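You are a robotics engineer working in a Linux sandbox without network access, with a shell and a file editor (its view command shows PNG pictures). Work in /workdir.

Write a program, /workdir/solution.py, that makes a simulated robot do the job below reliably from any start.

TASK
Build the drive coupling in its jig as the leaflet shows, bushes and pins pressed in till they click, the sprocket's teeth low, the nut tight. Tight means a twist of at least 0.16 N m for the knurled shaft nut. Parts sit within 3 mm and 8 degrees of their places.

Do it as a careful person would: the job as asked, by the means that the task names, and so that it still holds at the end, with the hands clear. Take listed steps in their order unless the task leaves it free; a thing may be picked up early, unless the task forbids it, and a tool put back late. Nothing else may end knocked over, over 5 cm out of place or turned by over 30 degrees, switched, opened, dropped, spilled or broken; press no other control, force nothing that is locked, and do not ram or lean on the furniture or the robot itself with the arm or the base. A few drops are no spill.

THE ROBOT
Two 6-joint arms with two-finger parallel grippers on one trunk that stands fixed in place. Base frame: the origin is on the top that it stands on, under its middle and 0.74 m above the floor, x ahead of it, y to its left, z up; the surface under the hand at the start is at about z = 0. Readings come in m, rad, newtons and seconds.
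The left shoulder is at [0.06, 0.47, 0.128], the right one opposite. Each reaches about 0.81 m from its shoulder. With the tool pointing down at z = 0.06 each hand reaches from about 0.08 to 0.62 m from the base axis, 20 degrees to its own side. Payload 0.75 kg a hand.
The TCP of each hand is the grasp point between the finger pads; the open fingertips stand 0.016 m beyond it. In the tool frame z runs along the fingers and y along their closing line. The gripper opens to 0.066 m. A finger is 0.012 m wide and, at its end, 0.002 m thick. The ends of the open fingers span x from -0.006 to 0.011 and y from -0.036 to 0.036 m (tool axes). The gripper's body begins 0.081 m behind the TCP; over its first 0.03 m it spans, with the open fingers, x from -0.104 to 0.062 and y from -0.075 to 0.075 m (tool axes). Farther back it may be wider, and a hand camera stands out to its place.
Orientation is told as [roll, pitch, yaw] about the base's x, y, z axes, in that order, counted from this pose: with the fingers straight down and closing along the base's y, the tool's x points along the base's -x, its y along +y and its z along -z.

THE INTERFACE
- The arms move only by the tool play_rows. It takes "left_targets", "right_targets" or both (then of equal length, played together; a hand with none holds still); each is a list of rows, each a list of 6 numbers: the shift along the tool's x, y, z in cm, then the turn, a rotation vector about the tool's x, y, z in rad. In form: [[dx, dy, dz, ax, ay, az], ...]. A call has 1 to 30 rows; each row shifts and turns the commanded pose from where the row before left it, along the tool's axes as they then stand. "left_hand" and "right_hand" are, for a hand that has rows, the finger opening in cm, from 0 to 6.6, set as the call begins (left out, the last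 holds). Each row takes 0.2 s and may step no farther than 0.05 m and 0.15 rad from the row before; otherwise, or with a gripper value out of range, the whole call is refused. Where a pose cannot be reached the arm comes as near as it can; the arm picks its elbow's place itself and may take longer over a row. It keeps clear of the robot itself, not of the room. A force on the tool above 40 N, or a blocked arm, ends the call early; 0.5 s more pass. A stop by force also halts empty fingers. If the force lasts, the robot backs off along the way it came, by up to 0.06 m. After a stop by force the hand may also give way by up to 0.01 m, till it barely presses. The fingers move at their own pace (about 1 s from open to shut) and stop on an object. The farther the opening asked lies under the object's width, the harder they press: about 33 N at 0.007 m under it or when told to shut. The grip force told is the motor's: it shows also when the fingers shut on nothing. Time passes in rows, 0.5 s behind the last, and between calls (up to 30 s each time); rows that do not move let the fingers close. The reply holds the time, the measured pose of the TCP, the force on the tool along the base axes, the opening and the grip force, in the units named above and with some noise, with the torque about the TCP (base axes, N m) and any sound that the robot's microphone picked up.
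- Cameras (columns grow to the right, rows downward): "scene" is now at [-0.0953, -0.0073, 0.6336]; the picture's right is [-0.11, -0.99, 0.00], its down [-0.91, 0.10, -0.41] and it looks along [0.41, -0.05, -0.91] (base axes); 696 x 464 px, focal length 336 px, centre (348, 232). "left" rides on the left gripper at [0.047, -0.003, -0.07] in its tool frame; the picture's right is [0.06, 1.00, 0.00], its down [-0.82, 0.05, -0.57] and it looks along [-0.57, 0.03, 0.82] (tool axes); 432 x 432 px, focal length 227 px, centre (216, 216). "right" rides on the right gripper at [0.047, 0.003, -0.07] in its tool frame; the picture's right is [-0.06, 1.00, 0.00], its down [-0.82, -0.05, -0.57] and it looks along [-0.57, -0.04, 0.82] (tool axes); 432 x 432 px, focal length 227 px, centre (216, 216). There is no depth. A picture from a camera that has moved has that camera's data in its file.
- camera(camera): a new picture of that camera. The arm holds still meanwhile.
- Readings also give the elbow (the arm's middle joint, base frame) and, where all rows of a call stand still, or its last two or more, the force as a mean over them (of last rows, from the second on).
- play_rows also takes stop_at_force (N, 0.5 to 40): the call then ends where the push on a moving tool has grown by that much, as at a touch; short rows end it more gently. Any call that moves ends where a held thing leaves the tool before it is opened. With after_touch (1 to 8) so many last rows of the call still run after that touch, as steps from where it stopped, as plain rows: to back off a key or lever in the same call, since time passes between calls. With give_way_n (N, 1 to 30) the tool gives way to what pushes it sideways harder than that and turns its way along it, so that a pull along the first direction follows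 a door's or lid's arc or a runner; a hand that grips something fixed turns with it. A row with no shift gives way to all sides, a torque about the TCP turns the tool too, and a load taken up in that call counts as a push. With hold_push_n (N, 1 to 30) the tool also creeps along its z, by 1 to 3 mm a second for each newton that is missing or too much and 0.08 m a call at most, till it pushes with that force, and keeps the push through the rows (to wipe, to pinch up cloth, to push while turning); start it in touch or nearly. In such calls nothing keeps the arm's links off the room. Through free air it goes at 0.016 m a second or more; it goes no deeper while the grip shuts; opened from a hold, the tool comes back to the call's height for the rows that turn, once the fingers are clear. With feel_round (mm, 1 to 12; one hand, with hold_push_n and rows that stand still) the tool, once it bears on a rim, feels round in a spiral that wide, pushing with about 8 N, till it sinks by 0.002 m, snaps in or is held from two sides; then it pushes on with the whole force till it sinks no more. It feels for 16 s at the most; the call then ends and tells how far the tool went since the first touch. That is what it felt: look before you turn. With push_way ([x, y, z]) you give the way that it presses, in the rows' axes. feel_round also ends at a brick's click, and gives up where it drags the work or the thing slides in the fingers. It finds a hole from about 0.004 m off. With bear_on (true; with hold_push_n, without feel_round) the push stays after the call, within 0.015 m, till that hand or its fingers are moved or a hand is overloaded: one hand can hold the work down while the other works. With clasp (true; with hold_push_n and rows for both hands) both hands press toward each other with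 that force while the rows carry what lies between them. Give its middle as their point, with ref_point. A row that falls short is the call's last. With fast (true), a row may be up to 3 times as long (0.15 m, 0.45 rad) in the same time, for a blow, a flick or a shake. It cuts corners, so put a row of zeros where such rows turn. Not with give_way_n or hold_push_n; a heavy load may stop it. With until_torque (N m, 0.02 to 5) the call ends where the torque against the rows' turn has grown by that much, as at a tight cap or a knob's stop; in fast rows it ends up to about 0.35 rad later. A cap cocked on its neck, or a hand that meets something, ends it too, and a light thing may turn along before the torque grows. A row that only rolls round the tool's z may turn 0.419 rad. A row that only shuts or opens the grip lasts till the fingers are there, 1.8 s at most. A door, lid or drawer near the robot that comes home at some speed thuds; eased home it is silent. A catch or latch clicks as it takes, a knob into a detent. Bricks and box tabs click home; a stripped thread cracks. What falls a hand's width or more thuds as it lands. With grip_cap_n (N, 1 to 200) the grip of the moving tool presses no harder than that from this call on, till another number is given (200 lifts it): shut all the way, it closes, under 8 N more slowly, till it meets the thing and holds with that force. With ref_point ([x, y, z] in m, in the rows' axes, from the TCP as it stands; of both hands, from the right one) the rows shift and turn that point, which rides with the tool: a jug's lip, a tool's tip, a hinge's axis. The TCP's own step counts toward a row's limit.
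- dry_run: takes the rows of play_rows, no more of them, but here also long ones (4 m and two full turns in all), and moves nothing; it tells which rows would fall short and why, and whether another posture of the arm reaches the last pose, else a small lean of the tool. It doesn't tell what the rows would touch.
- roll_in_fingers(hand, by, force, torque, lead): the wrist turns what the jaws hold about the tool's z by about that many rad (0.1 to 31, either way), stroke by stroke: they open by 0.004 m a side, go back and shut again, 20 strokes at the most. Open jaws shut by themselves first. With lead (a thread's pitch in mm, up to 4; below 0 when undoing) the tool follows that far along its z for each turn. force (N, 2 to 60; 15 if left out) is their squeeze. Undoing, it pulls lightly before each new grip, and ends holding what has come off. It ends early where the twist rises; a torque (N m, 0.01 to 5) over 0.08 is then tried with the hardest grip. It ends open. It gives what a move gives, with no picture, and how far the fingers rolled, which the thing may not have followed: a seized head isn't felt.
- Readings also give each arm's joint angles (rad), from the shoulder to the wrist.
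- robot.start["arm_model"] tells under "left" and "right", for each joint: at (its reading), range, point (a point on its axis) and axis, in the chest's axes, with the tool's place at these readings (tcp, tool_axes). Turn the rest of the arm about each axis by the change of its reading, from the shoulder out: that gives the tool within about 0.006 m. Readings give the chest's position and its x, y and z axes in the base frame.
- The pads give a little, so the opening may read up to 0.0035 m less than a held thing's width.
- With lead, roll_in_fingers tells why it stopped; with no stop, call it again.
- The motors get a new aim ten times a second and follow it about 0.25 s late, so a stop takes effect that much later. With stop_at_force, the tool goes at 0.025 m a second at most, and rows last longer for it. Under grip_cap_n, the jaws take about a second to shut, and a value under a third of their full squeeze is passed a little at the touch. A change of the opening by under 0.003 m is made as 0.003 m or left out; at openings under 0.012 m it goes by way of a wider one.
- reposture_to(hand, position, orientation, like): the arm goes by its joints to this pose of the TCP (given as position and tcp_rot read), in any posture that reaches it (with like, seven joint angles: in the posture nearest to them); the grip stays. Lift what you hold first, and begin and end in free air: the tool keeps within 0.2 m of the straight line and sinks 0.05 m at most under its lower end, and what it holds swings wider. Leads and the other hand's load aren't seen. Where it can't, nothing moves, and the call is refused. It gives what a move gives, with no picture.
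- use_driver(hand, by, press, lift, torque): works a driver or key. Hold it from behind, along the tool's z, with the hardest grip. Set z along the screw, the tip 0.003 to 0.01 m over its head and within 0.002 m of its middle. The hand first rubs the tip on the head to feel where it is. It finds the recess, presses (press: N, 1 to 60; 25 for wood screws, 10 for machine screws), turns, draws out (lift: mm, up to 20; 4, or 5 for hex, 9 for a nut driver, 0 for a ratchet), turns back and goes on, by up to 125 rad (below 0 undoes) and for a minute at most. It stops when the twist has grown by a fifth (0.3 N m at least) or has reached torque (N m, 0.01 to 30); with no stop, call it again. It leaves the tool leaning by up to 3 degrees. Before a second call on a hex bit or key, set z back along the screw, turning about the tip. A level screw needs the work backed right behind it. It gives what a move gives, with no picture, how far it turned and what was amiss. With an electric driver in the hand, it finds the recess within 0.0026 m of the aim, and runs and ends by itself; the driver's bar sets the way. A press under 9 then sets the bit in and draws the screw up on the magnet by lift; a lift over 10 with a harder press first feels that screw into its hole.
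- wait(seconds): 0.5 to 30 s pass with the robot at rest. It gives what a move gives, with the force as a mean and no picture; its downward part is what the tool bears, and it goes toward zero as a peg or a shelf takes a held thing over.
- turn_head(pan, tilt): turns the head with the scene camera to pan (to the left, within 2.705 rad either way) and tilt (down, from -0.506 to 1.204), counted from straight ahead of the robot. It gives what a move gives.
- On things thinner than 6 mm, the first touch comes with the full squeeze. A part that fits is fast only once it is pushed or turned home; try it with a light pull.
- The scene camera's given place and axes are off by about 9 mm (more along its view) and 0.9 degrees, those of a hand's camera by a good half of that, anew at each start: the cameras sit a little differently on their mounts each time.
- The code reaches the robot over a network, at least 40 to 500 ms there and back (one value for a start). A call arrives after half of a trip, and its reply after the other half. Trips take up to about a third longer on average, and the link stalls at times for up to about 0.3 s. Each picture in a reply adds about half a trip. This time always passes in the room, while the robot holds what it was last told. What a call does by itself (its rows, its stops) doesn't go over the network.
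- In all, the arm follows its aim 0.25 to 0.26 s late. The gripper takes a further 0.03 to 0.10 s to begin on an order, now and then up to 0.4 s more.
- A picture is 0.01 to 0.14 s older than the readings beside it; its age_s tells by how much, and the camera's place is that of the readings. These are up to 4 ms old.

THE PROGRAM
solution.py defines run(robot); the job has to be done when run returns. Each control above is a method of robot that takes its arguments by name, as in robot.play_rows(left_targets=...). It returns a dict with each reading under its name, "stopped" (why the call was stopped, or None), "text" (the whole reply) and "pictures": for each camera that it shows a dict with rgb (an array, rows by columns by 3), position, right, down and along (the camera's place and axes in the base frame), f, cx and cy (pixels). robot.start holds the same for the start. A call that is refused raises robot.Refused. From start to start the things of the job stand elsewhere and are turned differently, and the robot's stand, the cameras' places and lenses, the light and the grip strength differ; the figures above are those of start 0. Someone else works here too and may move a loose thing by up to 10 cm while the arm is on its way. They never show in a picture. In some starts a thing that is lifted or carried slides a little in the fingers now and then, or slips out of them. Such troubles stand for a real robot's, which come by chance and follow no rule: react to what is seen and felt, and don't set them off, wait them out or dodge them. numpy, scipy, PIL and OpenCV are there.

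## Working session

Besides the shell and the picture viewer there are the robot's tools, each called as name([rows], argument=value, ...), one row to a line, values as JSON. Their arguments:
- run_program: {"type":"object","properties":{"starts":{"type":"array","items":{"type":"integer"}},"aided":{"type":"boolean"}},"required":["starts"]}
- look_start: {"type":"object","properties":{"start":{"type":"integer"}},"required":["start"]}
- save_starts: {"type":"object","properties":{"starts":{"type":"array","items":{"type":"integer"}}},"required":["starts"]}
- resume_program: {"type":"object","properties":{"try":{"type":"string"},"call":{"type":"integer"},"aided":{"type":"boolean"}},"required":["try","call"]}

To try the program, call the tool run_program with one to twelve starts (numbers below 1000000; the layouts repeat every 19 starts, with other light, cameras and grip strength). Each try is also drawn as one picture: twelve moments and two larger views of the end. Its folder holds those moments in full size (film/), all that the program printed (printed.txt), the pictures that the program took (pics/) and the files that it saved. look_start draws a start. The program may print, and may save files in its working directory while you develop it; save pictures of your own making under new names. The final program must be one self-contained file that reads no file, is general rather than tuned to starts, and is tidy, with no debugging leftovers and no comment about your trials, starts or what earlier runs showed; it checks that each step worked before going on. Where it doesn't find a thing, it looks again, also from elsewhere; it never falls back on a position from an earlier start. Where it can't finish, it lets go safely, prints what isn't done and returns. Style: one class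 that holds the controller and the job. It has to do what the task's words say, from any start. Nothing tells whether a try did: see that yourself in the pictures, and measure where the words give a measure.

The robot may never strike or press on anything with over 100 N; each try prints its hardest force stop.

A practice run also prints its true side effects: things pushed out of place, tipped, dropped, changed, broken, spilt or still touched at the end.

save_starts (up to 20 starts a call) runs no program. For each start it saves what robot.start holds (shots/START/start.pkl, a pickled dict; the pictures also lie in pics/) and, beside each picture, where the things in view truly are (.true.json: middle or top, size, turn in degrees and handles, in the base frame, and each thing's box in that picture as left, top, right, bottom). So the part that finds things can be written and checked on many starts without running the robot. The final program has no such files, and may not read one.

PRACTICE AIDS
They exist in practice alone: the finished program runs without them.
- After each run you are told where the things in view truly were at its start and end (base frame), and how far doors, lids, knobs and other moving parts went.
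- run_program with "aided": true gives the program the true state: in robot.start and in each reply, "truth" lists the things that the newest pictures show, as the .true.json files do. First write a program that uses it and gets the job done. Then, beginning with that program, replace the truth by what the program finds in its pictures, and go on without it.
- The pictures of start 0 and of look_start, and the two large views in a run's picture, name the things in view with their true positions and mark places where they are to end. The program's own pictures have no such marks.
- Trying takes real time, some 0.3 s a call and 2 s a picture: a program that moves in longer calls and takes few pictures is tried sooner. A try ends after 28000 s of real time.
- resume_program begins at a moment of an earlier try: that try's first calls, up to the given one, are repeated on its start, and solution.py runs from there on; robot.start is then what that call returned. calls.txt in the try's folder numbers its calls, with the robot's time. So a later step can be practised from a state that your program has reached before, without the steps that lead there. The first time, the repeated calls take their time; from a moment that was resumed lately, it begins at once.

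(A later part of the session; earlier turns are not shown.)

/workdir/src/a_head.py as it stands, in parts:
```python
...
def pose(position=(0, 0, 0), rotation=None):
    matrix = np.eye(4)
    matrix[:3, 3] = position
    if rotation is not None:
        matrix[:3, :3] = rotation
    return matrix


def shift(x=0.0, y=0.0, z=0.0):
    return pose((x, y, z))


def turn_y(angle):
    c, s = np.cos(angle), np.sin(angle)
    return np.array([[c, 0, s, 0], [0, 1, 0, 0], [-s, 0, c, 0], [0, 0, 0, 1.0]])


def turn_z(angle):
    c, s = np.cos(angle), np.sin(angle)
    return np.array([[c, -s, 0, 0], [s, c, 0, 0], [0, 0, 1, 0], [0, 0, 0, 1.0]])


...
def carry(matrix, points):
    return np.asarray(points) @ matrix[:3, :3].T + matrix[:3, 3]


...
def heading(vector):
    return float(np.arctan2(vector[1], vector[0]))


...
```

```bash
cd /workdir; cat src/c_vision.py
```

```text
# ---------------------------------------------------------------- pictures

BENCH_RGB = np.array([92.0, 112.0, 134.0], np.float32)
Fit = namedtuple("Fit", "pose quality covariance")


def told_pose(picture):
    left, _, right = np.linalg.svd(np.array([picture["right"], picture["down"], picture["along"]]).T)
    return pose(picture["position"], left @ right)


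def make_view(picture, camera_pose):
    """A picture with its camera's pose, its gradients and a mask of what is hidden in it."""
    rgb = np.asarray(picture["rgb"], np.float32)
    smooth = cv2.GaussianBlur((rgb / 255) ** 0.8, (0, 0), 0.7)
    return SimpleNamespace(
        rgb=rgb, pose=camera_pose, f=picture["f"], centre=np.array([picture["cx"], picture["cy"]]) - 0.5,
        gx=cv2.Sobel(smooth, cv2.CV_32F, 1, 0) / 8, gy=cv2.Sobel(smooth, cv2.CV_32F, 0, 1) / 8,
        hidden=np.zeros(rgb.shape[:2], bool))


def project(view, points):
    local = carry(inverse(view.pose), points)
    return view.centre + view.f * local[..., :2] / np.maximum(local[..., 2:], 5 * MM)


def rays(view, pixels):
    pixels = np.asarray(pixels, float)
    return np.concatenate([(pixels - view.centre) / view.f, np.ones_like(pixels[..., :1])], -1) @ view.pose[:3, :3].T


def on_level(view, pixels, z):
    """Where the pixels' rays meet the level z."""
    ray = rays(view, pixels)
    return view.pose[:3, 3] + ray * (z - view.pose[2, 3]) / np.minimum(ray[..., 2:], -1e-3)


def in_sight(view, pixels):
    rows, columns = view.hidden.shape
    u, v = np.round(pixels).astype(int).T
    seen = (u > 2) & (v > 2) & (u < columns - 3) & (v < rows - 3)
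    seen[seen] = ~view.hidden[v[seen], u[seen]]
    return seen


def sample(image, pixels):
    pixels = np.asarray(pixels, np.float32)
    return cv2.remap(image, pixels[..., 0], pixels[..., 1], cv2.INTER_LINEAR, borderMode=cv2.BORDER_CONSTANT)


def paint(view, polygons, grow=0):
    canvas = np.zeros(view.hidden.shape, np.uint8)
    for polygon in polygons:
        corners = np.round(np.clip(polygon, -3000, 3000) * 8).astype(np.int32)
        cv2.fillConvexPoly(canvas, cv2.convexHull(corners), 1, shift=3)
    if grow:
        canvas = cv2.dilate(canvas, np.ones((2 * grow + 1,) * 2, np.uint8))
    return canvas > 0


def silhouette(view, shape, place, grow=0):
    angles = np.arange(24) * np.pi / 12
    polygons = []
    for s in shape.solids:
        rim = np.c_[s.x + s.radius * np.cos(angles), s.y + s.radius * np.sin(angles)]
        points = carry(place, np.vstack([np.c_[rim, np.full(24, z)] for z in (s.bottom, s.top)]))
        points = points[carry(inverse(view.pose), points)[:, 2] > 5 * MM]
        if len(points) > 2:
            polygons.append(project(view, points))
    return paint(view, polygons, grow)


def finger_silhouette(view, tool, opening):
    polygons = []
    for corners in finger_corners(opening):
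        outer, front, back, inner = project(view, carry(tool, corners))
        ends = [a + (b - a) * 900 / np.linalg.norm(b - a) for a, b in ((front, outer), (back, inner))]
        polygons.append(np.array([ends[0], front, back, ends[1]]))
    return paint(view, polygons, grow=2)


def unobscured(points, eye, solids):
    """Which of the points no cylinder hides from the eye."""
    sight, free, skin = eye - points, np.ones(len(points), bool), 0.2 * MM
    a = (sight[:, :2] ** 2).sum(1) + 1e-12
    rise = np.where(abs(sight[:, 2]) < 1e-9, 1e-9, sight[:, 2])
    for s in solids:
        offset = points[:, :2] - (s.x, s.y)
        b = (offset * sight[:, :2]).sum(1)
        root = np.sqrt(np.maximum(b * b - a * ((offset ** 2).sum(1) - (s.radius - skin) ** 2), 0))
        low, high = (s.bottom + skin - points[:, 2]) / rise, (s.top - skin - points[:, 2]) / rise
        enter = np.maximum(np.maximum((-b - root) / a, np.minimum(low, high)), 0)
        leave = np.minimum((-b + root) / a, np.maximum(low, high))
        free &= leave <= enter
    return free


def outline(shape, eye, focal):
    """Points and tangents of the edges seen from the eye, all in the shape's frame."""
    density = focal / max(np.linalg.norm(eye), 0.05) / 2.5
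    points, tangents = [np.zeros((0, 3))], [np.zeros((0, 3))]

    def add_circle(size, centre, near_side_only=False):
        count = int(np.clip(2 * np.pi * size * density, 16, 120))
        angles = np.arange(count) * 2 * np.pi / count
        outward = np.c_[np.cos(angles), np.sin(angles), 0 * angles]
        if near_side_only:
            outward = outward[outward @ (eye - centre) > size]
        points.append(centre + size * outward)
        tangents.append(np.cross(UP, outward))

    def add_line(start, end, count):
        points.append(start + np.linspace(0.06, 0.94, count)[:, None] * (end - start))
        tangents.append(np.tile((end - start) / np.linalg.norm(end - start), (count, 1)))

    for s in shape.solids:
        if "t" in s.edges:
            add_circle(s.radius, np.array([s.x, s.y, s.top]), eye[2] < s.top)
        if "b" in s.edges:
            add_circle(s.radius, np.array([s.x, s.y, s.bottom]), eye[2] > s.bottom)
        toward = eye[:2] - (s.x, s.y)
        distance = np.hypot(*toward)
        if "s" in s.edges and distance > 1.2 * s.radius:
            count = int(max(2, (s.top - s.bottom) * density * distance / np.linalg.norm(eye)))
            for side in (1, -1):
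                angle = heading(toward) + side * np.arccos(s.radius / distance)
                foot = np.array([s.x + s.radius * np.cos(angle), s.y + s.radius * np.sin(angle), s.bottom])
                add_line(foot, foot + (s.top - s.bottom) * UP, count)
    for c in shape.circles:
        if (eye[2] - c.z) * c.facing > 0:
            add_circle(c.radius, np.array([c.x, c.y, c.z]))
    for start, end in shape.lines:
        add_line(start, end, int(np.linalg.norm(end - start) / MM))
    points, tangents = np.vstack(points), np.vstack(tangents)
    free = unobscured(points, eye, shape.solids)
    return points[free], tangents[free]


def visible_edges(view, shape, place):
    """The outline's points that the picture shows, with their pixels and normals."""
    points, tangents = outline(shape, (inverse(place) @ view.pose)[:3, 3], view.f)
    pixels = project(view, carry(place, points))
    along = project(view, carry(place, points + 0.1 * MM * tangents)) - pixels
    normals = along[:, ::-1] * [1, -1] / (np.linalg.norm(along, axis=1, keepdims=True) + 1e-12)
    seen = in_sight(view, pixels)
    return points[seen], pixels[seen], normals[seen]


def edge_strength(view, pixels, normals):
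    """The colour gradient across and along each edge, at a row of pixels for each."""
    gx, gy = sample(view.gx, pixels), sample(view.gy, pixels)
    nx, ny = normals[:, None, :1], normals[:, None, 1:]
    return np.linalg.norm(gx * nx + gy * ny, axis=2), np.linalg.norm(gx * ny - gy * nx, axis=2)


def slide_outline(view, shape, place, reach):
    """Slide the outline up to `reach` pixels over the picture; give its best score and the pose there."""
    points, pixels, normals = visible_edges(view, shape, place)
    if len(points) < 12:
        return 0.0, place
    steps = np.arange(-reach, reach + 0.1, 1.5)
    offsets = np.stack(np.meshgrid(steps, steps), -1).reshape(-1, 2)
    stride = 1 + len(points) // 120
    across, along = edge_strength(view, pixels[::stride, None] + offsets, normals[::stride])
    scores = (np.maximum(across - along, 0) / (across + 0.03)).mean(0)
    middle, eye = pixels.mean(0), pose(view.pose[:3, 3])
    turn = swing(rays(view, middle), rays(view, middle + offsets[scores.argmax()]))
    return float(scores.max()), eye @ turn @ inverse(eye) @ place


def fit_outline(view, shape, place, doubt, prior=None, spans=(5, 4, 3, 2, 2, 1.5, 1.5)):
    """Refine a pose on the picture's edges. `doubt` is the prior's spread along and about its own axes."""
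    prior = place if prior is None else prior
    pull = np.diag(1 / np.asarray(doubt, float) ** 2)
    for span in spans:
        points, pixels, normals = visible_edges(view, shape, place)
        if len(points) < 12:
            return Fit(place, 0.0, np.linalg.inv(pull))
        steps = np.arange(-span - 0.5, span + 0.6, 0.5)
        across, along = edge_strength(view, pixels[:, None] + steps[:, None] * normals[:, None], normals)
        inner = across[:, 1:-1]
        peaks = inner * (inner >= across[:, :-2]) * (inner > across[:, 2:]) * (inner > 1.5 * along[:, 1:-1])
        index, best = np.arange(len(points)), (peaks * np.exp(-0.5 * (steps[1:-1] / span) ** 2)).argmax(1)
        before, peak, after = (across[index, best + k] for k in range(3))
        trust = (peaks.max(1) > 0) * peak ** 2 / (peak ** 2 + 0.012 ** 2)
        miss = steps[best + 1] + np.clip(0.25 * (before - after) / np.minimum(before - 2 * peak + after, -1e-9), -1, 1)
        relative = inverse(view.pose) @ place
        local = carry(relative, points)
        slope = np.c_[normals, -(normals * local[:, :2]).sum(1) / local[:, 2]] * (view.f / local[:, 2:])
        slope = slope @ relative[:3, :3]
        jacobian = np.c_[slope, np.cross(points, slope)]
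        home, step = to_twist(inverse(place) @ prior), np.zeros(6)
        for _ in range(4):
            weight = trust / (1 + ((miss - jacobian @ step) / (0.3 * span)) ** 2)
            normal_matrix = jacobian.T @ (jacobian * weight[:, None]) + pull
            step = np.linalg.solve(normal_matrix, jacobian.T @ (weight * miss) + pull @ home)
        place = place @ from_twist(step)
    quality = float(np.mean(trust * (abs(miss - jacobian @ step) < 1)))
    return Fit(place, quality, np.linalg.inv(normal_matrix))


def classify_pixels(view):
    """Masks of what stands out from the blue bench, and of its colours, evened for light and cast."""
    rgb = cv2.GaussianBlur(view.rgb, (0, 0), 0.6)
    rows, columns = view.hidden.shape
    spots = on_level(view, np.stack(np.meshgrid(np.arange(columns), np.arange(rows)), -1), 0.0)
    within = (spots[..., 0] > -0.2) & (spots[..., 0] < 0.75) & (abs(spots[..., 1]) < 0.7) & ~view.hidden
    tint = (rgb[..., 0] - rgb[..., 2]) / (rgb[..., 0] + rgb[..., 2] + 6)
    usual = np.percentile(tint[within], 25) if within.any() else 0.0
    bare = (within & (abs(tint - usual) < 0.06)).astype(np.float32)[..., None]
    size = int(np.clip(0.06 * view.f / view.pose[2, 3], 15, 60)) | 1
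    total = np.dstack([rgb * bare, bare])
    total = cv2.blur(cv2.blur(total, (size, size)), (size, size)) + 0.01 * total.mean((0, 1)) + 1e-6
    red, green, blue = np.moveaxis(rgb * BENCH_RGB * total[..., 3:] / total[..., :3], -1, 0)
    warmth, light = (red - blue) / (red + blue + 6), (red + green + blue) / BENCH_RGB.sum()
    ruddy = (red - green) / (red + green + 6)
    thing = within & ((warmth > -0.085) | (light < 0.3) | (light > 1.4))
    return SimpleNamespace(thing=thing, bare=within & ~thing, spots=spots, warmth=warmth, light=light, ruddy=ruddy)
```

```bash
cd /workdir; cat tmp/kin.py tmp/base2.py tmp/grid.py; cat tmp/t10.py; cat tmp/t7.py
```

```text
import numpy as np
from scipy.spatial.transform import Rotation as Rot
def rz(a): c,s=np.cos(a),np.sin(a); return np.array([[c,-s,0],[s,c,0],[0,0,1.]])
def ry(a): c,s=np.cos(a),np.sin(a); return np.array([[c,0,s],[0,1.,0],[-s,0,c]])
def rx(a): c,s=np.cos(a),np.sin(a); return np.array([[1.,0,0],[0,c,-s],[0,s,c]])
UP,BEND,FORE,HAND=0.30586,0.19595,0.3,0.1997
def sh(h): return np.array([0.06,0.47 if h=='left' else -0.47,0.1279])
def sg(h): return np.array([-1,1,1,-1,1,-1.]) if h=='left' else np.ones(6)
def q6(r,h): return np.array(r[h+'_joint angles'])[[0,1,3,4,5,6]]
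def fk(h,q):
    q=q*sg(h); A=rz(q[0]); e=sh(h)+A@ry(q[1]+BEND)[:,2]*UP
    F=A@ry(q[1]+q[2]); w=e+F[:,2]*FORE; R=F@rz(q[3])@ry(q[4])@rz(q[5])
    return w+R[:,2]*HAND,R
def ik(h,p,R):
    w=p-R[:,2]*HAND-sh(h); a=np.arctan2(w[1],w[0]); r=np.hypot(w[0],w[1]); d=np.linalg.norm(w)
    c=(d*d-UP*UP-FORE*FORE)/(2*UP*FORE)
    if c>1: return None
    e=np.arccos(c); u=np.arctan2(r,w[2])-np.arctan2(FORE*np.sin(e),UP+FORE*c)
    M=(rz(a)@ry(u+e)).T@R
    return np.array([a,u-BEND,e+BEND,np.arctan2(M[1,2],M[0,2]),np.arccos(M[2,2]),np.arctan2(M[2,1],-M[2,0])])*sg(h)
LO=np.array([-3.0,-1.75,0.3,-3.0,0.25,-3.0]);HI=np.array([3.0,1.18,3.05,3.0,2.15,3.0])
def okq(q): return q is not None and (q>LO).all() and (q<HI).all()
GP=np.array([[x,y,z] for x,ys,z in [(-.006,.036,.016),(.011,.036,.016),(0,.06,-.04),(-.104,.075,-.081),(.062,.075,-.081),(0,.075,-.081),(.06,.02,-.06),(-.05,.05,-.081),(0,0,.016)] for y in (-ys,0,ys)])
def gp(p,R): return GP@R.T+p
class B2(B):
    def jgo(s,h,p,R,**k):
        p0,R0_=s.cmd[h];qa=ik(h,p0,R0_);qb=ik(h,np.array(p),R)
        for n in range(1,90):
            ps=[fk(h,qa+(qb-qa)*i/n) for i in range(n+1)]
            rows=[np.r_[100*a[1].T@(b[0]-a[0]),Rot.from_matrix(a[1].T@b[1]).as_rotvec()] for a,b in zip(ps,ps[1:])]
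            if all(np.linalg.norm(r[:3])<4 and np.linalg.norm(r[3:])<.145 for r in rows): break
        s.cmd[h]=ps[-1]
        for i in range(0,n,30):
            r=s.call('play_rows',**{h+'_targets':[x.tolist() for x in rows[i:i+30]]},**k)
        s.rep(h,'jgo');return r
    def clear(s,h,p,R,things):
        qa=ik(h,*s.cmd[h]);qb=ik(h,np.array(p),R)
        if not okq(qb): return False
        for t in np.linspace(0,1,25):
            P=gp(*fk(h,qa+(qb-qa)*t))
            if P[:,2].min()<0.055 or (P[:,0]>s.leaf-0.1).any(): return False
            if (np.hypot(P[:,0],P[:,1])<0.1).any(): return False
            for c in things:
                if ((np.hypot(*(P[:,:2]-c[:2]).T)<0.09)&(P[:,2]<0.1)).any(): return False
        return True
import sys,cv2,numpy as np
def grid(ims,cols,out='/workdir/tmp/a.png'):
    ims=list(ims)
    H=max(i.shape[0] for i in ims);W=max(i.shape[1] for i in ims)
    ims=[cv2.copyMakeBorder(i,0,H-i.shape[0],0,W-i.shape[1],cv2.BORDER_CONSTANT) for i in ims]
    while len(ims)%cols: ims.append(np.zeros_like(ims[0]))
    cv2.imwrite(out,np.vstack([np.hstack(ims[i:i+cols]) for i in range(0,len(ims),cols)]))
def up(i,k): return cv2.resize(i,None,fx=k,fy=k,interpolation=cv2.INTER_CUBIC)
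def gam(i,g=0.6): return (255*(i/255.)**g).astype(np.uint8)
import pickle,sys,numpy as np
sys.path.insert(0,'/workdir/tmp')
from kin import *; from base import rpy; from vis import *
from scipy.optimize import least_squares
np.set_printoptions(precision=2,suppress=True,linewidth=200)
exec(open('tmp/t7.py').read().split('def torque')[1].split('for n in')[0].join(['def torque','']))
D=pickle.load(open('tmp/cal2.pkl','rb'))
def ex(v): return T(Rot.from_rotvec(v[3:6]/57.3).as_matrix(),v[:3]/1e3)
rng=np.random.default_rng(0)
for n in (0,2,4):
 for hand in ('left','right'):
  pre=[]
  for key,_,h,r,X,W,k,M,cov in [d for d in D if d[1]==n and d[2]==hand]:
    q=ik(h,np.array(r[h+'_position']),rpy(r[h+'_tcp_rot']));W=W.copy()
    if key=='up': W[2,3]=0.011
    pre.append((key,q,torque(h,q),inv(X)@M,W,np.linalg.inv(np.linalg.cholesky(cov+np.diag([3e-4]*3+[2e-3]*3)**2))))
  def res(x,S,raw=False):
        out=[]
        for key,q,t,M,W,Wt in S:
            E=T(*fk(hand,q+x[:6]/57.3+np.r_[0,x[15],x[16],x[17],x[17],0]*t/57.3)[::-1])@ex(x[6:12])@M
            d=inv(W@ex(np.r_[x[12:14],0,0,0,x[14]]*(key=='low')))@E;e=np.r_[d[:3,3],Rot.from_matrix(d[:3,:3]).as_rotvec()]
            out.append(e*[1e3,1e3,1e3,57.3,57.3,57.3] if raw else Wt@e)
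        return np.array(out)
  pw=1/np.r_[1,1,1,3,3,3,[.7]*3,[.5]*3,[20,20,3],.1,.15,.6];x0=np.zeros(18);x0[6:12]=[1.1,.6,0,.2,0,0]
  low=[p for p in pre if p[0]=='low'];up=[p for p in pre if p[0]=='up']
  for m in (3,5,14):
    o=[];u=[]
    for k in range(4 if m<14 else 1):
        S=[low[i] for i in rng.permutation(len(low))[:m]]
        x=least_squares(lambda x:np.r_[res(x,S).ravel(),(x-x0)*pw],x0).x
        o.append(res(x,low,1));u.append(res(x,up,1) if up else np.zeros((1,6)))
    print(n,hand,m,'low',np.sqrt((np.vstack(o)**2).mean(0)),'up',np.vstack(u).mean(0),np.vstack(u).std(0), x[6:12] if m==14 else '',x[15:] if m==14 else '')
import pickle,sys,numpy as np
sys.path.insert(0,'/workdir/tmp')
from kin import *; from base import rpy; from vis import *
from scipy.optimize import least_squares
np.set_printoptions(precision=2,suppress=True,linewidth=200)
D=pickle.load(open('tmp/cal1.pkl','rb'))
def ex(v): return T(Rot.from_rotvec(v[3:6]/57.3).as_matrix(),v[:3]/1e3)
def torque(h,q):
    def U(q):
        qq=q*sg(h);A=rz(qq[0]);e=A@ry(qq[1]+BEND)[:,2]*UP;F=A@ry(qq[1]+qq[2]);w=e+F[:,2]*FORE;R=F@rz(qq[3])@ry(qq[4])@rz(qq[5])
        return -9.81*(0.8*0.65*e[2]+0.75*(e+F[:,2]*.17)[2]+0.7*(w+R@[-.005,0,.08])[2])
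    return np.array([(U(q+1e-4*e)-U(q-1e-4*e))/2e-4 for e in np.eye(6)])
for n in (0,2,4):
 for hand in ('left','right'):
  S=[d for d in D if d[1]==n and d[2]==hand];pre=[]
  for key,_,h,r,X,W,k,M in S:
    p,R=np.array(r[h+'_position']),rpy(r[h+'_tcp_rot']);q=ik(h,p,R)
    row=np.array(k[h+'_targets'][-1]);R1=R@Rot.from_rotvec(-row[3:]).as_matrix();q1=ik(h,p-R1@row[:3]/100,R1)
    M=M.copy();M[:3,3]*=38/37.78
    pre.append((key,q,torque(h,q),np.clip((q-q1)/.004,-1,1),inv(X)@M,W))
  for mode in ('j','js','jsb','jsg'):
    def res(x):
        out=[]
        for key,q,t,dr,M,W in pre:
            dq=x[:6]/57.3+('s' in mode)*x[20:26]*t/57.3+('b' in mode)*x[26:32]*dr/57.3+('g' in mode)*x[26:32]*np.tanh(t/.05)/57.3
            E=T(*fk(hand,q+dq)[::-1])@ex(x[6:12])@M
            o=x[12:16] if key=='low' else x[16:20]
            out.append(np.r_[(E[:3,3]-W[:3,3])*1e3-o[:3],(Rot.from_matrix(E[:3,:3]@W[:3,:3].T).as_rotvec()*57.3-[0,0,o[3]])*2])
        return np.array(out)
    pw=np.r_[[.05]*6,[.5]*3,[1]*3,[3,3,1,2],[1.5,1.5,.5,1],[.2]*12]
    s=least_squares(lambda x:np.r_[res(x).ravel(),x*pw],np.zeros(32));x=s.x
    print(n,hand,mode,'rms',res(x).std(0)/[1,1,1,2,2,2],'off',x[:6],'mnt',x[6:12],'sag',x[[21,22,23,24]],'bl',x[26:] if len(mode)>2 else '')
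```

```bash
cd /workdir; cat tmp/base.py; cat tmp/t12.py; cat tmp/t9.py; cat shots/0/pics/*scene.true.json | head -c 3500; ls shots/0 shots/0/pics; ls start0 start0/pics
```

```text
import numpy as np, cv2, os, json, pickle, time
from scipy.spatial.transform import Rotation as Rot
R0=np.diag([-1.,1.,-1.])
def rpy(r): return Rot.from_euler('xyz',r).as_matrix()@R0
def torpy(R): return [float(v) for v in Rot.from_matrix(R@R0).as_euler('xyz')]
np.set_printoptions(precision=4,suppress=True,linewidth=200)
class B:
    def __init__(s,robot):
        s.r=robot; s.last=robot.start; s.log=[]
        s.cmd={h:s.pose(h) for h in ('left','right')}
    def pose(s,h): return np.array(s.last[h+'_position']),rpy(s.last[h+'_tcp_rot'])
    def call(s,name,**k):
        r=getattr(s.r,name)(**k)
        if 'left_position' in r: s.last=r
        s.log.append((name,k,r,dict(s.cmd)))
        return r
    def rows(s,p0,Ra,p1,Rb,step=0.03,turn=0.12):
        rv=Rot.from_matrix(Ra.T@Rb).as_rotvec()
        n=int(max(1,np.ceil(np.linalg.norm(p1-p0)/step),np.ceil(np.linalg.norm(rv)/turn)))
        out=[];R=Ra
        for i in range(n):
            out.append([*(100*R.T@(p1-p0)/n),*(rv/n)]);R=R@Rot.from_rotvec(rv/n).as_matrix()
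        return [[float(v) for v in r] for r in out]
    def rep(s,h,tag):
        r=s.last;p,R=s.cmd[h];p1,Rb=s.pose(h)
        print(tag,h,np.array(p),'err',np.round((p1-p)*1000,1),np.round(np.degrees(Rot.from_matrix(Rb@R.T).as_rotvec()),2),r['stopped'],'F',r[h+'_wrist_force'],'w',r[h+'_gripper_width'],'t',r['time'],[l for l in r['text'].split('\n') if ':' not in l or not l.split(':')[0] in r])
    def go(s,h,p,R,step=0.03,**k):
        p0,Ra=s.cmd[h]
        rows=s.rows(p0,Ra,np.array(p),R,step)
        s.cmd[h]=(np.array(p),R)
        for i in range(0,len(rows),30):
            r=s.call('play_rows',**{h+'_targets':rows[i:i+30]},**k)
        s.rep(h,'go')
        return r
    def jump(s,h,p,R,**k):
        old=s.cmd[h]; s.cmd[h]=(np.array(p),R)
        try: r=s.call('reposture_to',hand=h,position=[float(v) for v in p],orientation=torpy(R),**k)
        except s.r.Refused as e:
            print('refused',e); s.cmd[h]=old; return None
        s.rep(h,'jump'); return r
    def shot(s,c,name=None):
        r=s.call('camera',camera=c); p=r['pictures'][c]
        s.log[-1]+=(s.last,name)
        return p
    def dump(s): pickle.dump(s.log,open('log.pkl','wb'))
import pickle,sys,json,numpy as np
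for f in 'a_head b_parts c_vision'.split(): exec(open(f'/workdir/src/{f}.py').read())
sys.path.insert(0,'/workdir/tmp')
from grid import *
np.set_printoptions(precision=2,suppress=True,linewidth=200)
F={};ims=[]
for n in range(38):
  d=pickle.load(open(f'shots/{n}/start.pkl','rb'))
  for c in ('scene','left','right'):
    p=d['pictures'][c];v=make_view(p,told_pose(p))
    if c!='scene':
        tool=pose(d[c+'_position'],Rotation.from_euler('xyz',d[c+'_tcp_rot']).as_matrix())@turn_y(np.pi)
        v.hidden=cv2.dilate(finger_silhouette(v,tool,.066).astype(np.uint8),np.ones((25,25)))>0
    k=classify_pixels(v)
    if n in (9,11,12,16) and c!='right':
        im=p['rgb'][...,::-1].copy();im[k.thing]=im[k.thing]//2+np.uint8([0,127,0]);ims.append(im[:432,130:562] if c=='scene' else im)
    for t in json.load(open(f'shots/{n}/pics/000_{c}.true.json'))['things']:
        if 'box' not in t: continue
        b=t['box'];s=np.s_[max(b[1]-1,0):b[3]+2,max(b[0]-1,0):b[2]+2];m=k.thing[s]
        if v.hidden[s].any() or m.sum()<8 or min(b)<3 or b[2]>v.hidden.shape[1]-4: continue
        dist=np.linalg.norm(np.array(t['centre'])-p['position']);ray=(np.array(t['centre'])-p['position'])@p['along']
        F.setdefault((t['name'],c=='scene'),[]).append([m.sum()*(ray/p['f']*1e3)**2*ray/dist]+[np.percentile(a[s][m],q) for a,q in((k.light,60),(k.warmth,60),(k.ruddy,60),(k.ruddy,90))])
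for key in sorted(F):
    a=np.array(F[key]);print(key,len(a),*[np.percentile(a[:,j],[3,50,97]) if j else np.percentile(a[:,j],[3,50,97]).round() for j in range(5)])
grid(ims,4)
import pickle,sys,numpy as np
sys.path.insert(0,'/workdir/tmp')
from kin import *; from base import rpy; from vis import *; from grid import *; from bundle import *
np.set_printoptions(precision=2,suppress=True,linewidth=200)
mk=lambda rr,rh,rs,zs,rs2,th,rb: mm([(rr,-th,0,0,0,'t'),(rs,0,zs,0,0,'t'),(rs2,0,zs-2,0,0,'sb'),(rb,-th,-1,0,0,'sb')],[(rh,0,x,y) for x,y in four(38)])
g=[54.9,10.1,14.6,14.8,14.8,18,54.9];LOW=mk(*g)
mu=lambda rr,rh,rb,zb,rs,zs,rt,zt,th: mm([(rr,-th,0,0,0,'t'),(rb,0,zb,0,0,'tsb'),(rs,zb,zs,0,0,'ts'),(rt,zs,zt,0,0,'ts'),(55,-th,-1,0,0,'sb')],[(rh,0,x,y) for x,y in four(38)])
gu=[54.9,5.2,19,13,7.6,53,4.8,66,10];UP_=mu(*gu)
obs={'low':[],'up':[]};meta={'low':[],'up':[]};ims=[]
D=pickle.load(open('tmp/cal1.pkl','rb'));pics={}
for n in (0,2,4):
    for l in pickle.load(open(f'/workdir/runs/007_start{n}/log.pkl','rb')):
        if l[0]=='camera' and l[5] in('low','up'): pics[n,l[4]['time']]=l[2]['pictures'][l[1]['camera']]
for key,n,h,r,X,W,k,M in D:
    pic=Pic(pics[n,r['time']]);mask_fingers(pic,X,r[h+'_gripper_width']);M=M.copy();M[:3,3]*=38/37.78
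    obs[key].append((pic,M));meta[key].append((n,h,r,X,W,k))
L=pickle.load(open(f'/workdir/runs/004_start0/log.pkl','rb'))
ex=[]
for nm in ('up','up2'):
    im=cv2.imread(f'runs/004_start0/{nm}.png')[...,::-1]
    p=[l[2]['pictures']['left'] for l in L if l[0]=='camera' and 'left' in l[2]['pictures'] and (l[2]['pictures']['left']['rgb']==im).all()][0]
    pic=Pic(p);M,s=search(pic,UP_,inv(pic.T)@T(np.eye(3),[.386,.205,.01]),45);M,q,_=fit(pic,UP_,M,spans=(10,8,6,5,4,3,2,2));print(q);ex+=[(pic,M)]*2
gu,Mu=bundle(mu,gu,obs['up']+ex,False,rounds=4)
g,Ms=bundle(mk,g,obs['low'][::3],False,rounds=2)
out=[]
for key,sh in (('low',mm([(54.9,-18,0,0,0,'t'),(14.7,0,14.8,0,0,'t')],[(10.1,0,x,y) for x,y in four(38)])),('up',mu(*gu))):
    for (pic,M),m in zip(obs[key],meta[key]):
        M,q,inf=fit(pic,sh,M,spans=(3,2,2,1.5,1.5));out.append((key,*m,M,inf['cov']))
pickle.dump(out,open('tmp/cal2.pkl','wb'))
def cr(pic,sh,M):
    c=pic.px(M[:3,3]+M[:3,2]*.02).astype(int);c=np.clip(c,90,342);return draw(pic,sh,M,k=4)[4*(c[1]-85):4*(c[1]+85),4*(c[0]-85):4*(c[0]+85)]
grid([cr(ex[i][0],mu(*gu),Mu[i]) for i in (-1,-3)],2)
{"time_s": 0.0, "things": [{"name": "bronze thrust ring", "centre": [0.465, 0.053, 0.005], "size": [0.044, 0.044, 0.009], "yaw": -46.0, "tilt": 0, "foot_top_z": [0.0, 0.009], "box": [285, 122, 304, 139]}, {"name": "upper coupling hub", "centre": [0.386, 0.205, 0.039], "size": [0.11, 0.11, 0.078], "yaw": 179.0, "tilt": 0, "foot_top_z": [0.0, 0.078], "box": [201, 141, 253, 187]}, {"name": "ball bearing", "centre": [0.175, 0.0, 0.006], "size": [0.035, 0.035, 0.011], "yaw": 164.0, "tilt": 0, "foot_top_z": [0.0, 0.011], "box": [319, 233, 336, 251]}, {"name": "brass distance collar", "centre": [0.106, -0.12, 0.007], "size": [0.025, 0.025, 0.014], "yaw": -110.0, "tilt": 0, "foot_top_z":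 [0.0, 0.014], "box": [385, 261, 399, 275]}, {"name": "chain sprocket", "centre": [0.265, -0.163, 0.008], "size": [0.051, 0.051, 0.016], "yaw": 26.0, "tilt": 0, "foot_top_z": [0.0, 0.016], "box": [386, 184, 413, 208]}, {"name": "rubber bush", "centre": [0.196, 0.239, 0.012], "size": [0.024, 0.024, 0.024], "yaw": 93.0, "tilt": 0, "foot_top_z": [0.0, 0.025], "box": [197, 235, 213, 250]}, {"name": "drive pin", "centre": [0.249, -0.271, 0.007], "size": [0.017, 0.017, 0.047], "yaw": -180.0, "tilt": 84, "foot_top_z": [-0.005, 0.02], "box": [439, 189, 462, 202]}, {"name": "rubber bush", "centre": [0.211, 0.342, 0.012], "size": [0.024, 0.024, 0.024], "yaw": 84.0, "tilt": 0, "foot_top_z": [0.0, 0.025], "box": [143, 233, 161, 248]}, {"name": "drive pin", "centre": [0.401, -0.081, 0.007], "size": [0.017, 0.017, 0.047], "yaw": 104.0, "tilt": 84, "foot_top_z": [-0.005, 0.02], "box": [351, 136, 359, 157]}, {"name": "rubber bush", "centre": [0.262, 0.311, 0.012], "size": [0.024, 0.024, 0.024], "yaw": 134.0, "tilt": 0, "foot_top_z": [0.0, 0.025], "box": [163, 209, 179, 224]}, {"name": "drive pin", "centre": [0.4, 0.062, 0.007], "size": [0.017, 0.017, 0.047], "yaw": 35.0, "tilt": 84, "foot_top_z": [-0.005, 0.02], "box": [281, 147, 302, 157]}, {"name": "rubber bush", "centre": [0.201, 0.142, 0.012], "size": [0.024, 0.024, 0.024], "yaw": 103.0, "tilt": 0, "foot_top_z": [0.0, 0.025], "box": [247, 228, 261, 243]}, {"name": "drive pin", "centre": [0.315, -0.294, 0.007], "size": [0.017, 0.017, 0.047], "yaw": -137.0, "tilt": 84, "foot_top_z": [-0.005, 0.02], "box": [451, 159, 459, 180]}, {"name": "knurled shaft nut", "centre": [0.309, -0.442, 0.008], "size": [0.029, 0.029, 0.016], "yaw": -56.0, "tilt": 0, "foot_top_z": [0.0, 0.016], "box": [512, 159, 528, 172]}, {"name": "pin block", "centre":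 [0.39, -0.24, 0.015], "size": [0.2, 0.044, 0.03], "yaw": -90.0, "tilt": 0, "foot_top_z": [0.0, 0.03], "box": [379, 127, 471, 158]}, {"name": "lower coupling hub", "centre": [0.31, 0.0, 0.043], "size": [0.11, 0.11, 0.065], "yaw": -90.0, "tilt": 0, "foot_top_z": [0.01, 0.075], "box": [293, 149, 347, 199]}]}shots/0:
pics
start.pkl

shots/0/pics:
000_left.json
000_left.png
000_left.true.json
000_right.json
000_right.png
000_right.true.json
000_scene.json
000_scene.png
000_scene.true.json
start0:
pics

start0/pics:
000_left.json
000_left.png
000_right.json
000_right.png
000_scene.json
000_scene.png
```

View /workdir/start0/pics/000_scene.png

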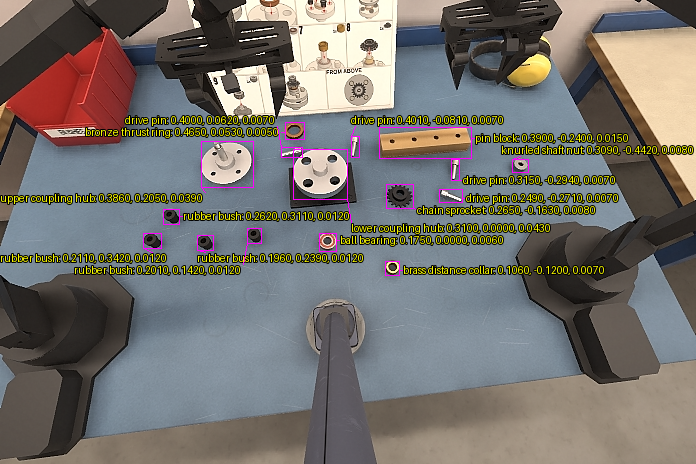

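```bash
cd /workdir; cat > src/d_arm.py <<'EOF'
# ---------------------------------------------------------------- arms

# Joints: waist, shoulder, elbow, forearm roll, wrist pitch, wrist roll.
SHOULDERS = {"left": np.array([0.06, 0.47, 0.1279]), "right": np.array([0.06, -0.47, 0.1279])}
SENSES = {"left": np.array([-1, 1, 1, -1, 1, -1.0]), "right": np.ones(6)}
UPPER_ARM, FOREARM, WRIST, ELBOW_BEND = 0.30586, 0.3, 0.1997, 0.19595
LOWEST = np.array([-3.0, -1.75, 0.36, -2.95, 0.3, -2.95])
HIGHEST = np.array([3.0, 1.16, 3.0, 2.95, 2.12, 2.95])
DOWN = turn_y(np.pi)


def links(hand, joints):
    """The frames of the six joints and of the tool."""
    q = joints * SENSES[hand]
    waist = pose(SHOULDERS[hand]) @ turn_z(q[0])
    shoulder = waist @ turn_y(q[1] + ELBOW_BEND)
    elbow = shoulder @ shift(z=UPPER_ARM) @ turn_y(q[2] - ELBOW_BEND)
    forearm = elbow @ shift(z=FOREARM) @ turn_z(q[3])
    wrist = forearm @ turn_y(q[4])
    palm = wrist @ turn_z(q[5])
    return waist, shoulder, elbow, forearm, wrist, palm, palm @ shift(z=WRIST)


def forward(hand, joints):
    return links(hand, joints)[-1]


def backward(hand, tool):
    """The joints that give a tool pose; the elbow is straight if it is out of reach."""
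    wrist = tool[:3, 3] - WRIST * tool[:3, 2] - SHOULDERS[hand]
    bend = np.arccos(np.clip((wrist @ wrist - UPPER_ARM ** 2 - FOREARM ** 2) / (2 * UPPER_ARM * FOREARM), -1, 1))
    rise = np.arctan2(np.hypot(*wrist[:2]), wrist[2]) - np.arctan2(FOREARM * np.sin(bend),
                                                                   UPPER_ARM + FOREARM * np.cos(bend))
    rest = (turn_z(heading(wrist)) @ turn_y(rise + bend)).T[:3, :3] @ tool[:3, :3]
    return SENSES[hand] * [heading(wrist), rise - ELBOW_BEND, bend + ELBOW_BEND, heading(rest[:, 2]),
                           np.arccos(np.clip(rest[2, 2], -1, 1)), np.arctan2(rest[2, 1], -rest[2, 0])]


def leeway(joints):
    """How far the joints are inside their ranges."""
    return float(min((joints - LOWEST).min(), (HIGHEST - joints).min()))


def joint_axes(hand, frames):
    return np.array([f[:3, i] for f, i in zip(frames, (2, 1, 1, 2, 1, 2))]) * SENSES[hand][:, None]


def leverage(hand, joints):
    """Torque on each joint for a force and torque at the TCP."""
    frames = links(hand, joints)
    axes = joint_axes(hand, frames)
    return np.c_[np.cross(axes, [frames[-1][:3, 3] - f[:3, 3] for f in frames[:6]]), axes]


def weight_torques(hand, joints, load=0.0):
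    frames = links(hand, joints)
    axes, origins = joint_axes(hand, frames), np.array([f[:3, 3] for f in frames[:6]])
    torques = np.zeros(6)
    for link, mass, middle in ((1, 0.8, (0, 0, 0.2)), (2, 0.75, (0, 0, 0.17)), (5, 0.7, (-0.005, 0, 0.08)),
                               (5, load, (0, 0, WRIST))):
        arms = carry(frames[link], middle) - origins[:link + 1]
        torques[:link + 1] -= 9.81 * mass * (arms[:, 1] * axes[:link + 1, 0] - arms[:, 0] * axes[:link + 1, 1])
    return torques


def read_pose(reply, hand):
    return pose(reply[hand + "_position"], Rotation.from_euler("xyz", reply[hand + "_tcp_rot"]).as_matrix()) @ DOWN
EOF
cat > tmp/ld.py <<'EOF'
import pickle,sys,json,glob,numpy as np
for f in sorted(glob.glob('/workdir/src/[a-y]_*.py')): exec(compile(open(f).read(),f,'exec'))
sys.path.insert(0,'/workdir/tmp')
from grid import *
np.set_printoptions(precision=2,suppress=True,linewidth=200)
EOF
cat > tmp/u1.py <<'EOF'
exec(open('/workdir/tmp/ld.py').read())
for n in (0,2,4):
  L=pickle.load(open(f'runs/007_start{n}/log.pkl','rb'))
  for h in HANDS:
    A=[]
    for l in L:
        if l[0]=='play_rows' and h+'_targets' in l[1]:
            r=l[2];q=backward(h,read_pose(r,h));qc=backward(h,pose(*l[3][h]))
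            t=leverage(h,q)@np.r_[r[h+'_wrist_force'],r[h+'_wrist_torque']]
            A.append([q-qc,t,weight_torques(h,q)])
    A=np.array(A);A=A[abs(A[:,0]).max(1)<.08];o=[]
    for j in range(6):
        X=np.c_[A[:,1,j],A[:,2,j]];c=np.linalg.lstsq(X,A[:,0,j]*1e3,rcond=1e-3)[0]
        o.append('%5.1f %5.1f (%.1f/%.1f)'%(*c,(X@c-A[:,0,j]*1e3).std(),A[:,0,j].std()*1e3))
    print(n,h[0],len(A),' | '.join(o))
EOF
python3 tmp/u1.py
```

```text
0 l 29   2.3   0.0 (3.7/4.0) |  -0.9   2.4 (11.8/11.8) |   4.1   2.0 (5.5/12.4) |   1.4  23.1 (4.2/5.8) |  -1.9  -4.8 (4.0/5.6) |  60.4 -105.5 (3.8/8.3)
0 r 20   1.6   0.0 (3.3/3.5) |   1.6   1.9 (10.9/11.4) |   2.4   3.1 (5.3/8.2) |   0.8  46.5 (3.2/7.8) |  -0.3   5.6 (3.7/3.8) |  60.5 -240.2 (4.9/6.9)
2 l 27   6.6   0.0 (5.2/5.7) |  -3.7   2.1 (8.8/8.1) |   4.4   2.5 (5.7/12.2) |  -8.1  36.5 (3.4/5.6) |  -2.5   0.2 (3.8/5.1) |  68.9 -89.7 (3.3/7.5)
2 r 19  -1.1   0.0 (3.9/4.0) |  -4.0   3.4 (13.5/13.9) |   4.4   3.5 (7.9/14.8) |  -8.8  32.4 (3.9/6.2) |  -2.1   9.4 (4.5/6.9) |  56.8 272.1 (4.7/6.5)
4 l 27   0.2   0.0 (3.8/3.8) |  -7.7   3.0 (12.3/13.5) |   4.2   2.6 (8.1/14.4) |   6.9  25.9 (4.1/5.7) |  -2.5   2.5 (5.6/7.7) |  62.9 -53.9 (3.6/7.6)
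4 r 19   0.0   0.0 (2.8/2.8) |  -6.1   3.4 (10.4/14.9) |   2.8   2.9 (5.7/11.4) |  -1.1  30.5 (3.6/5.4) |  -0.9   0.2 (4.3/4.8) |  68.2 -377.1 (4.0/8.8)
```

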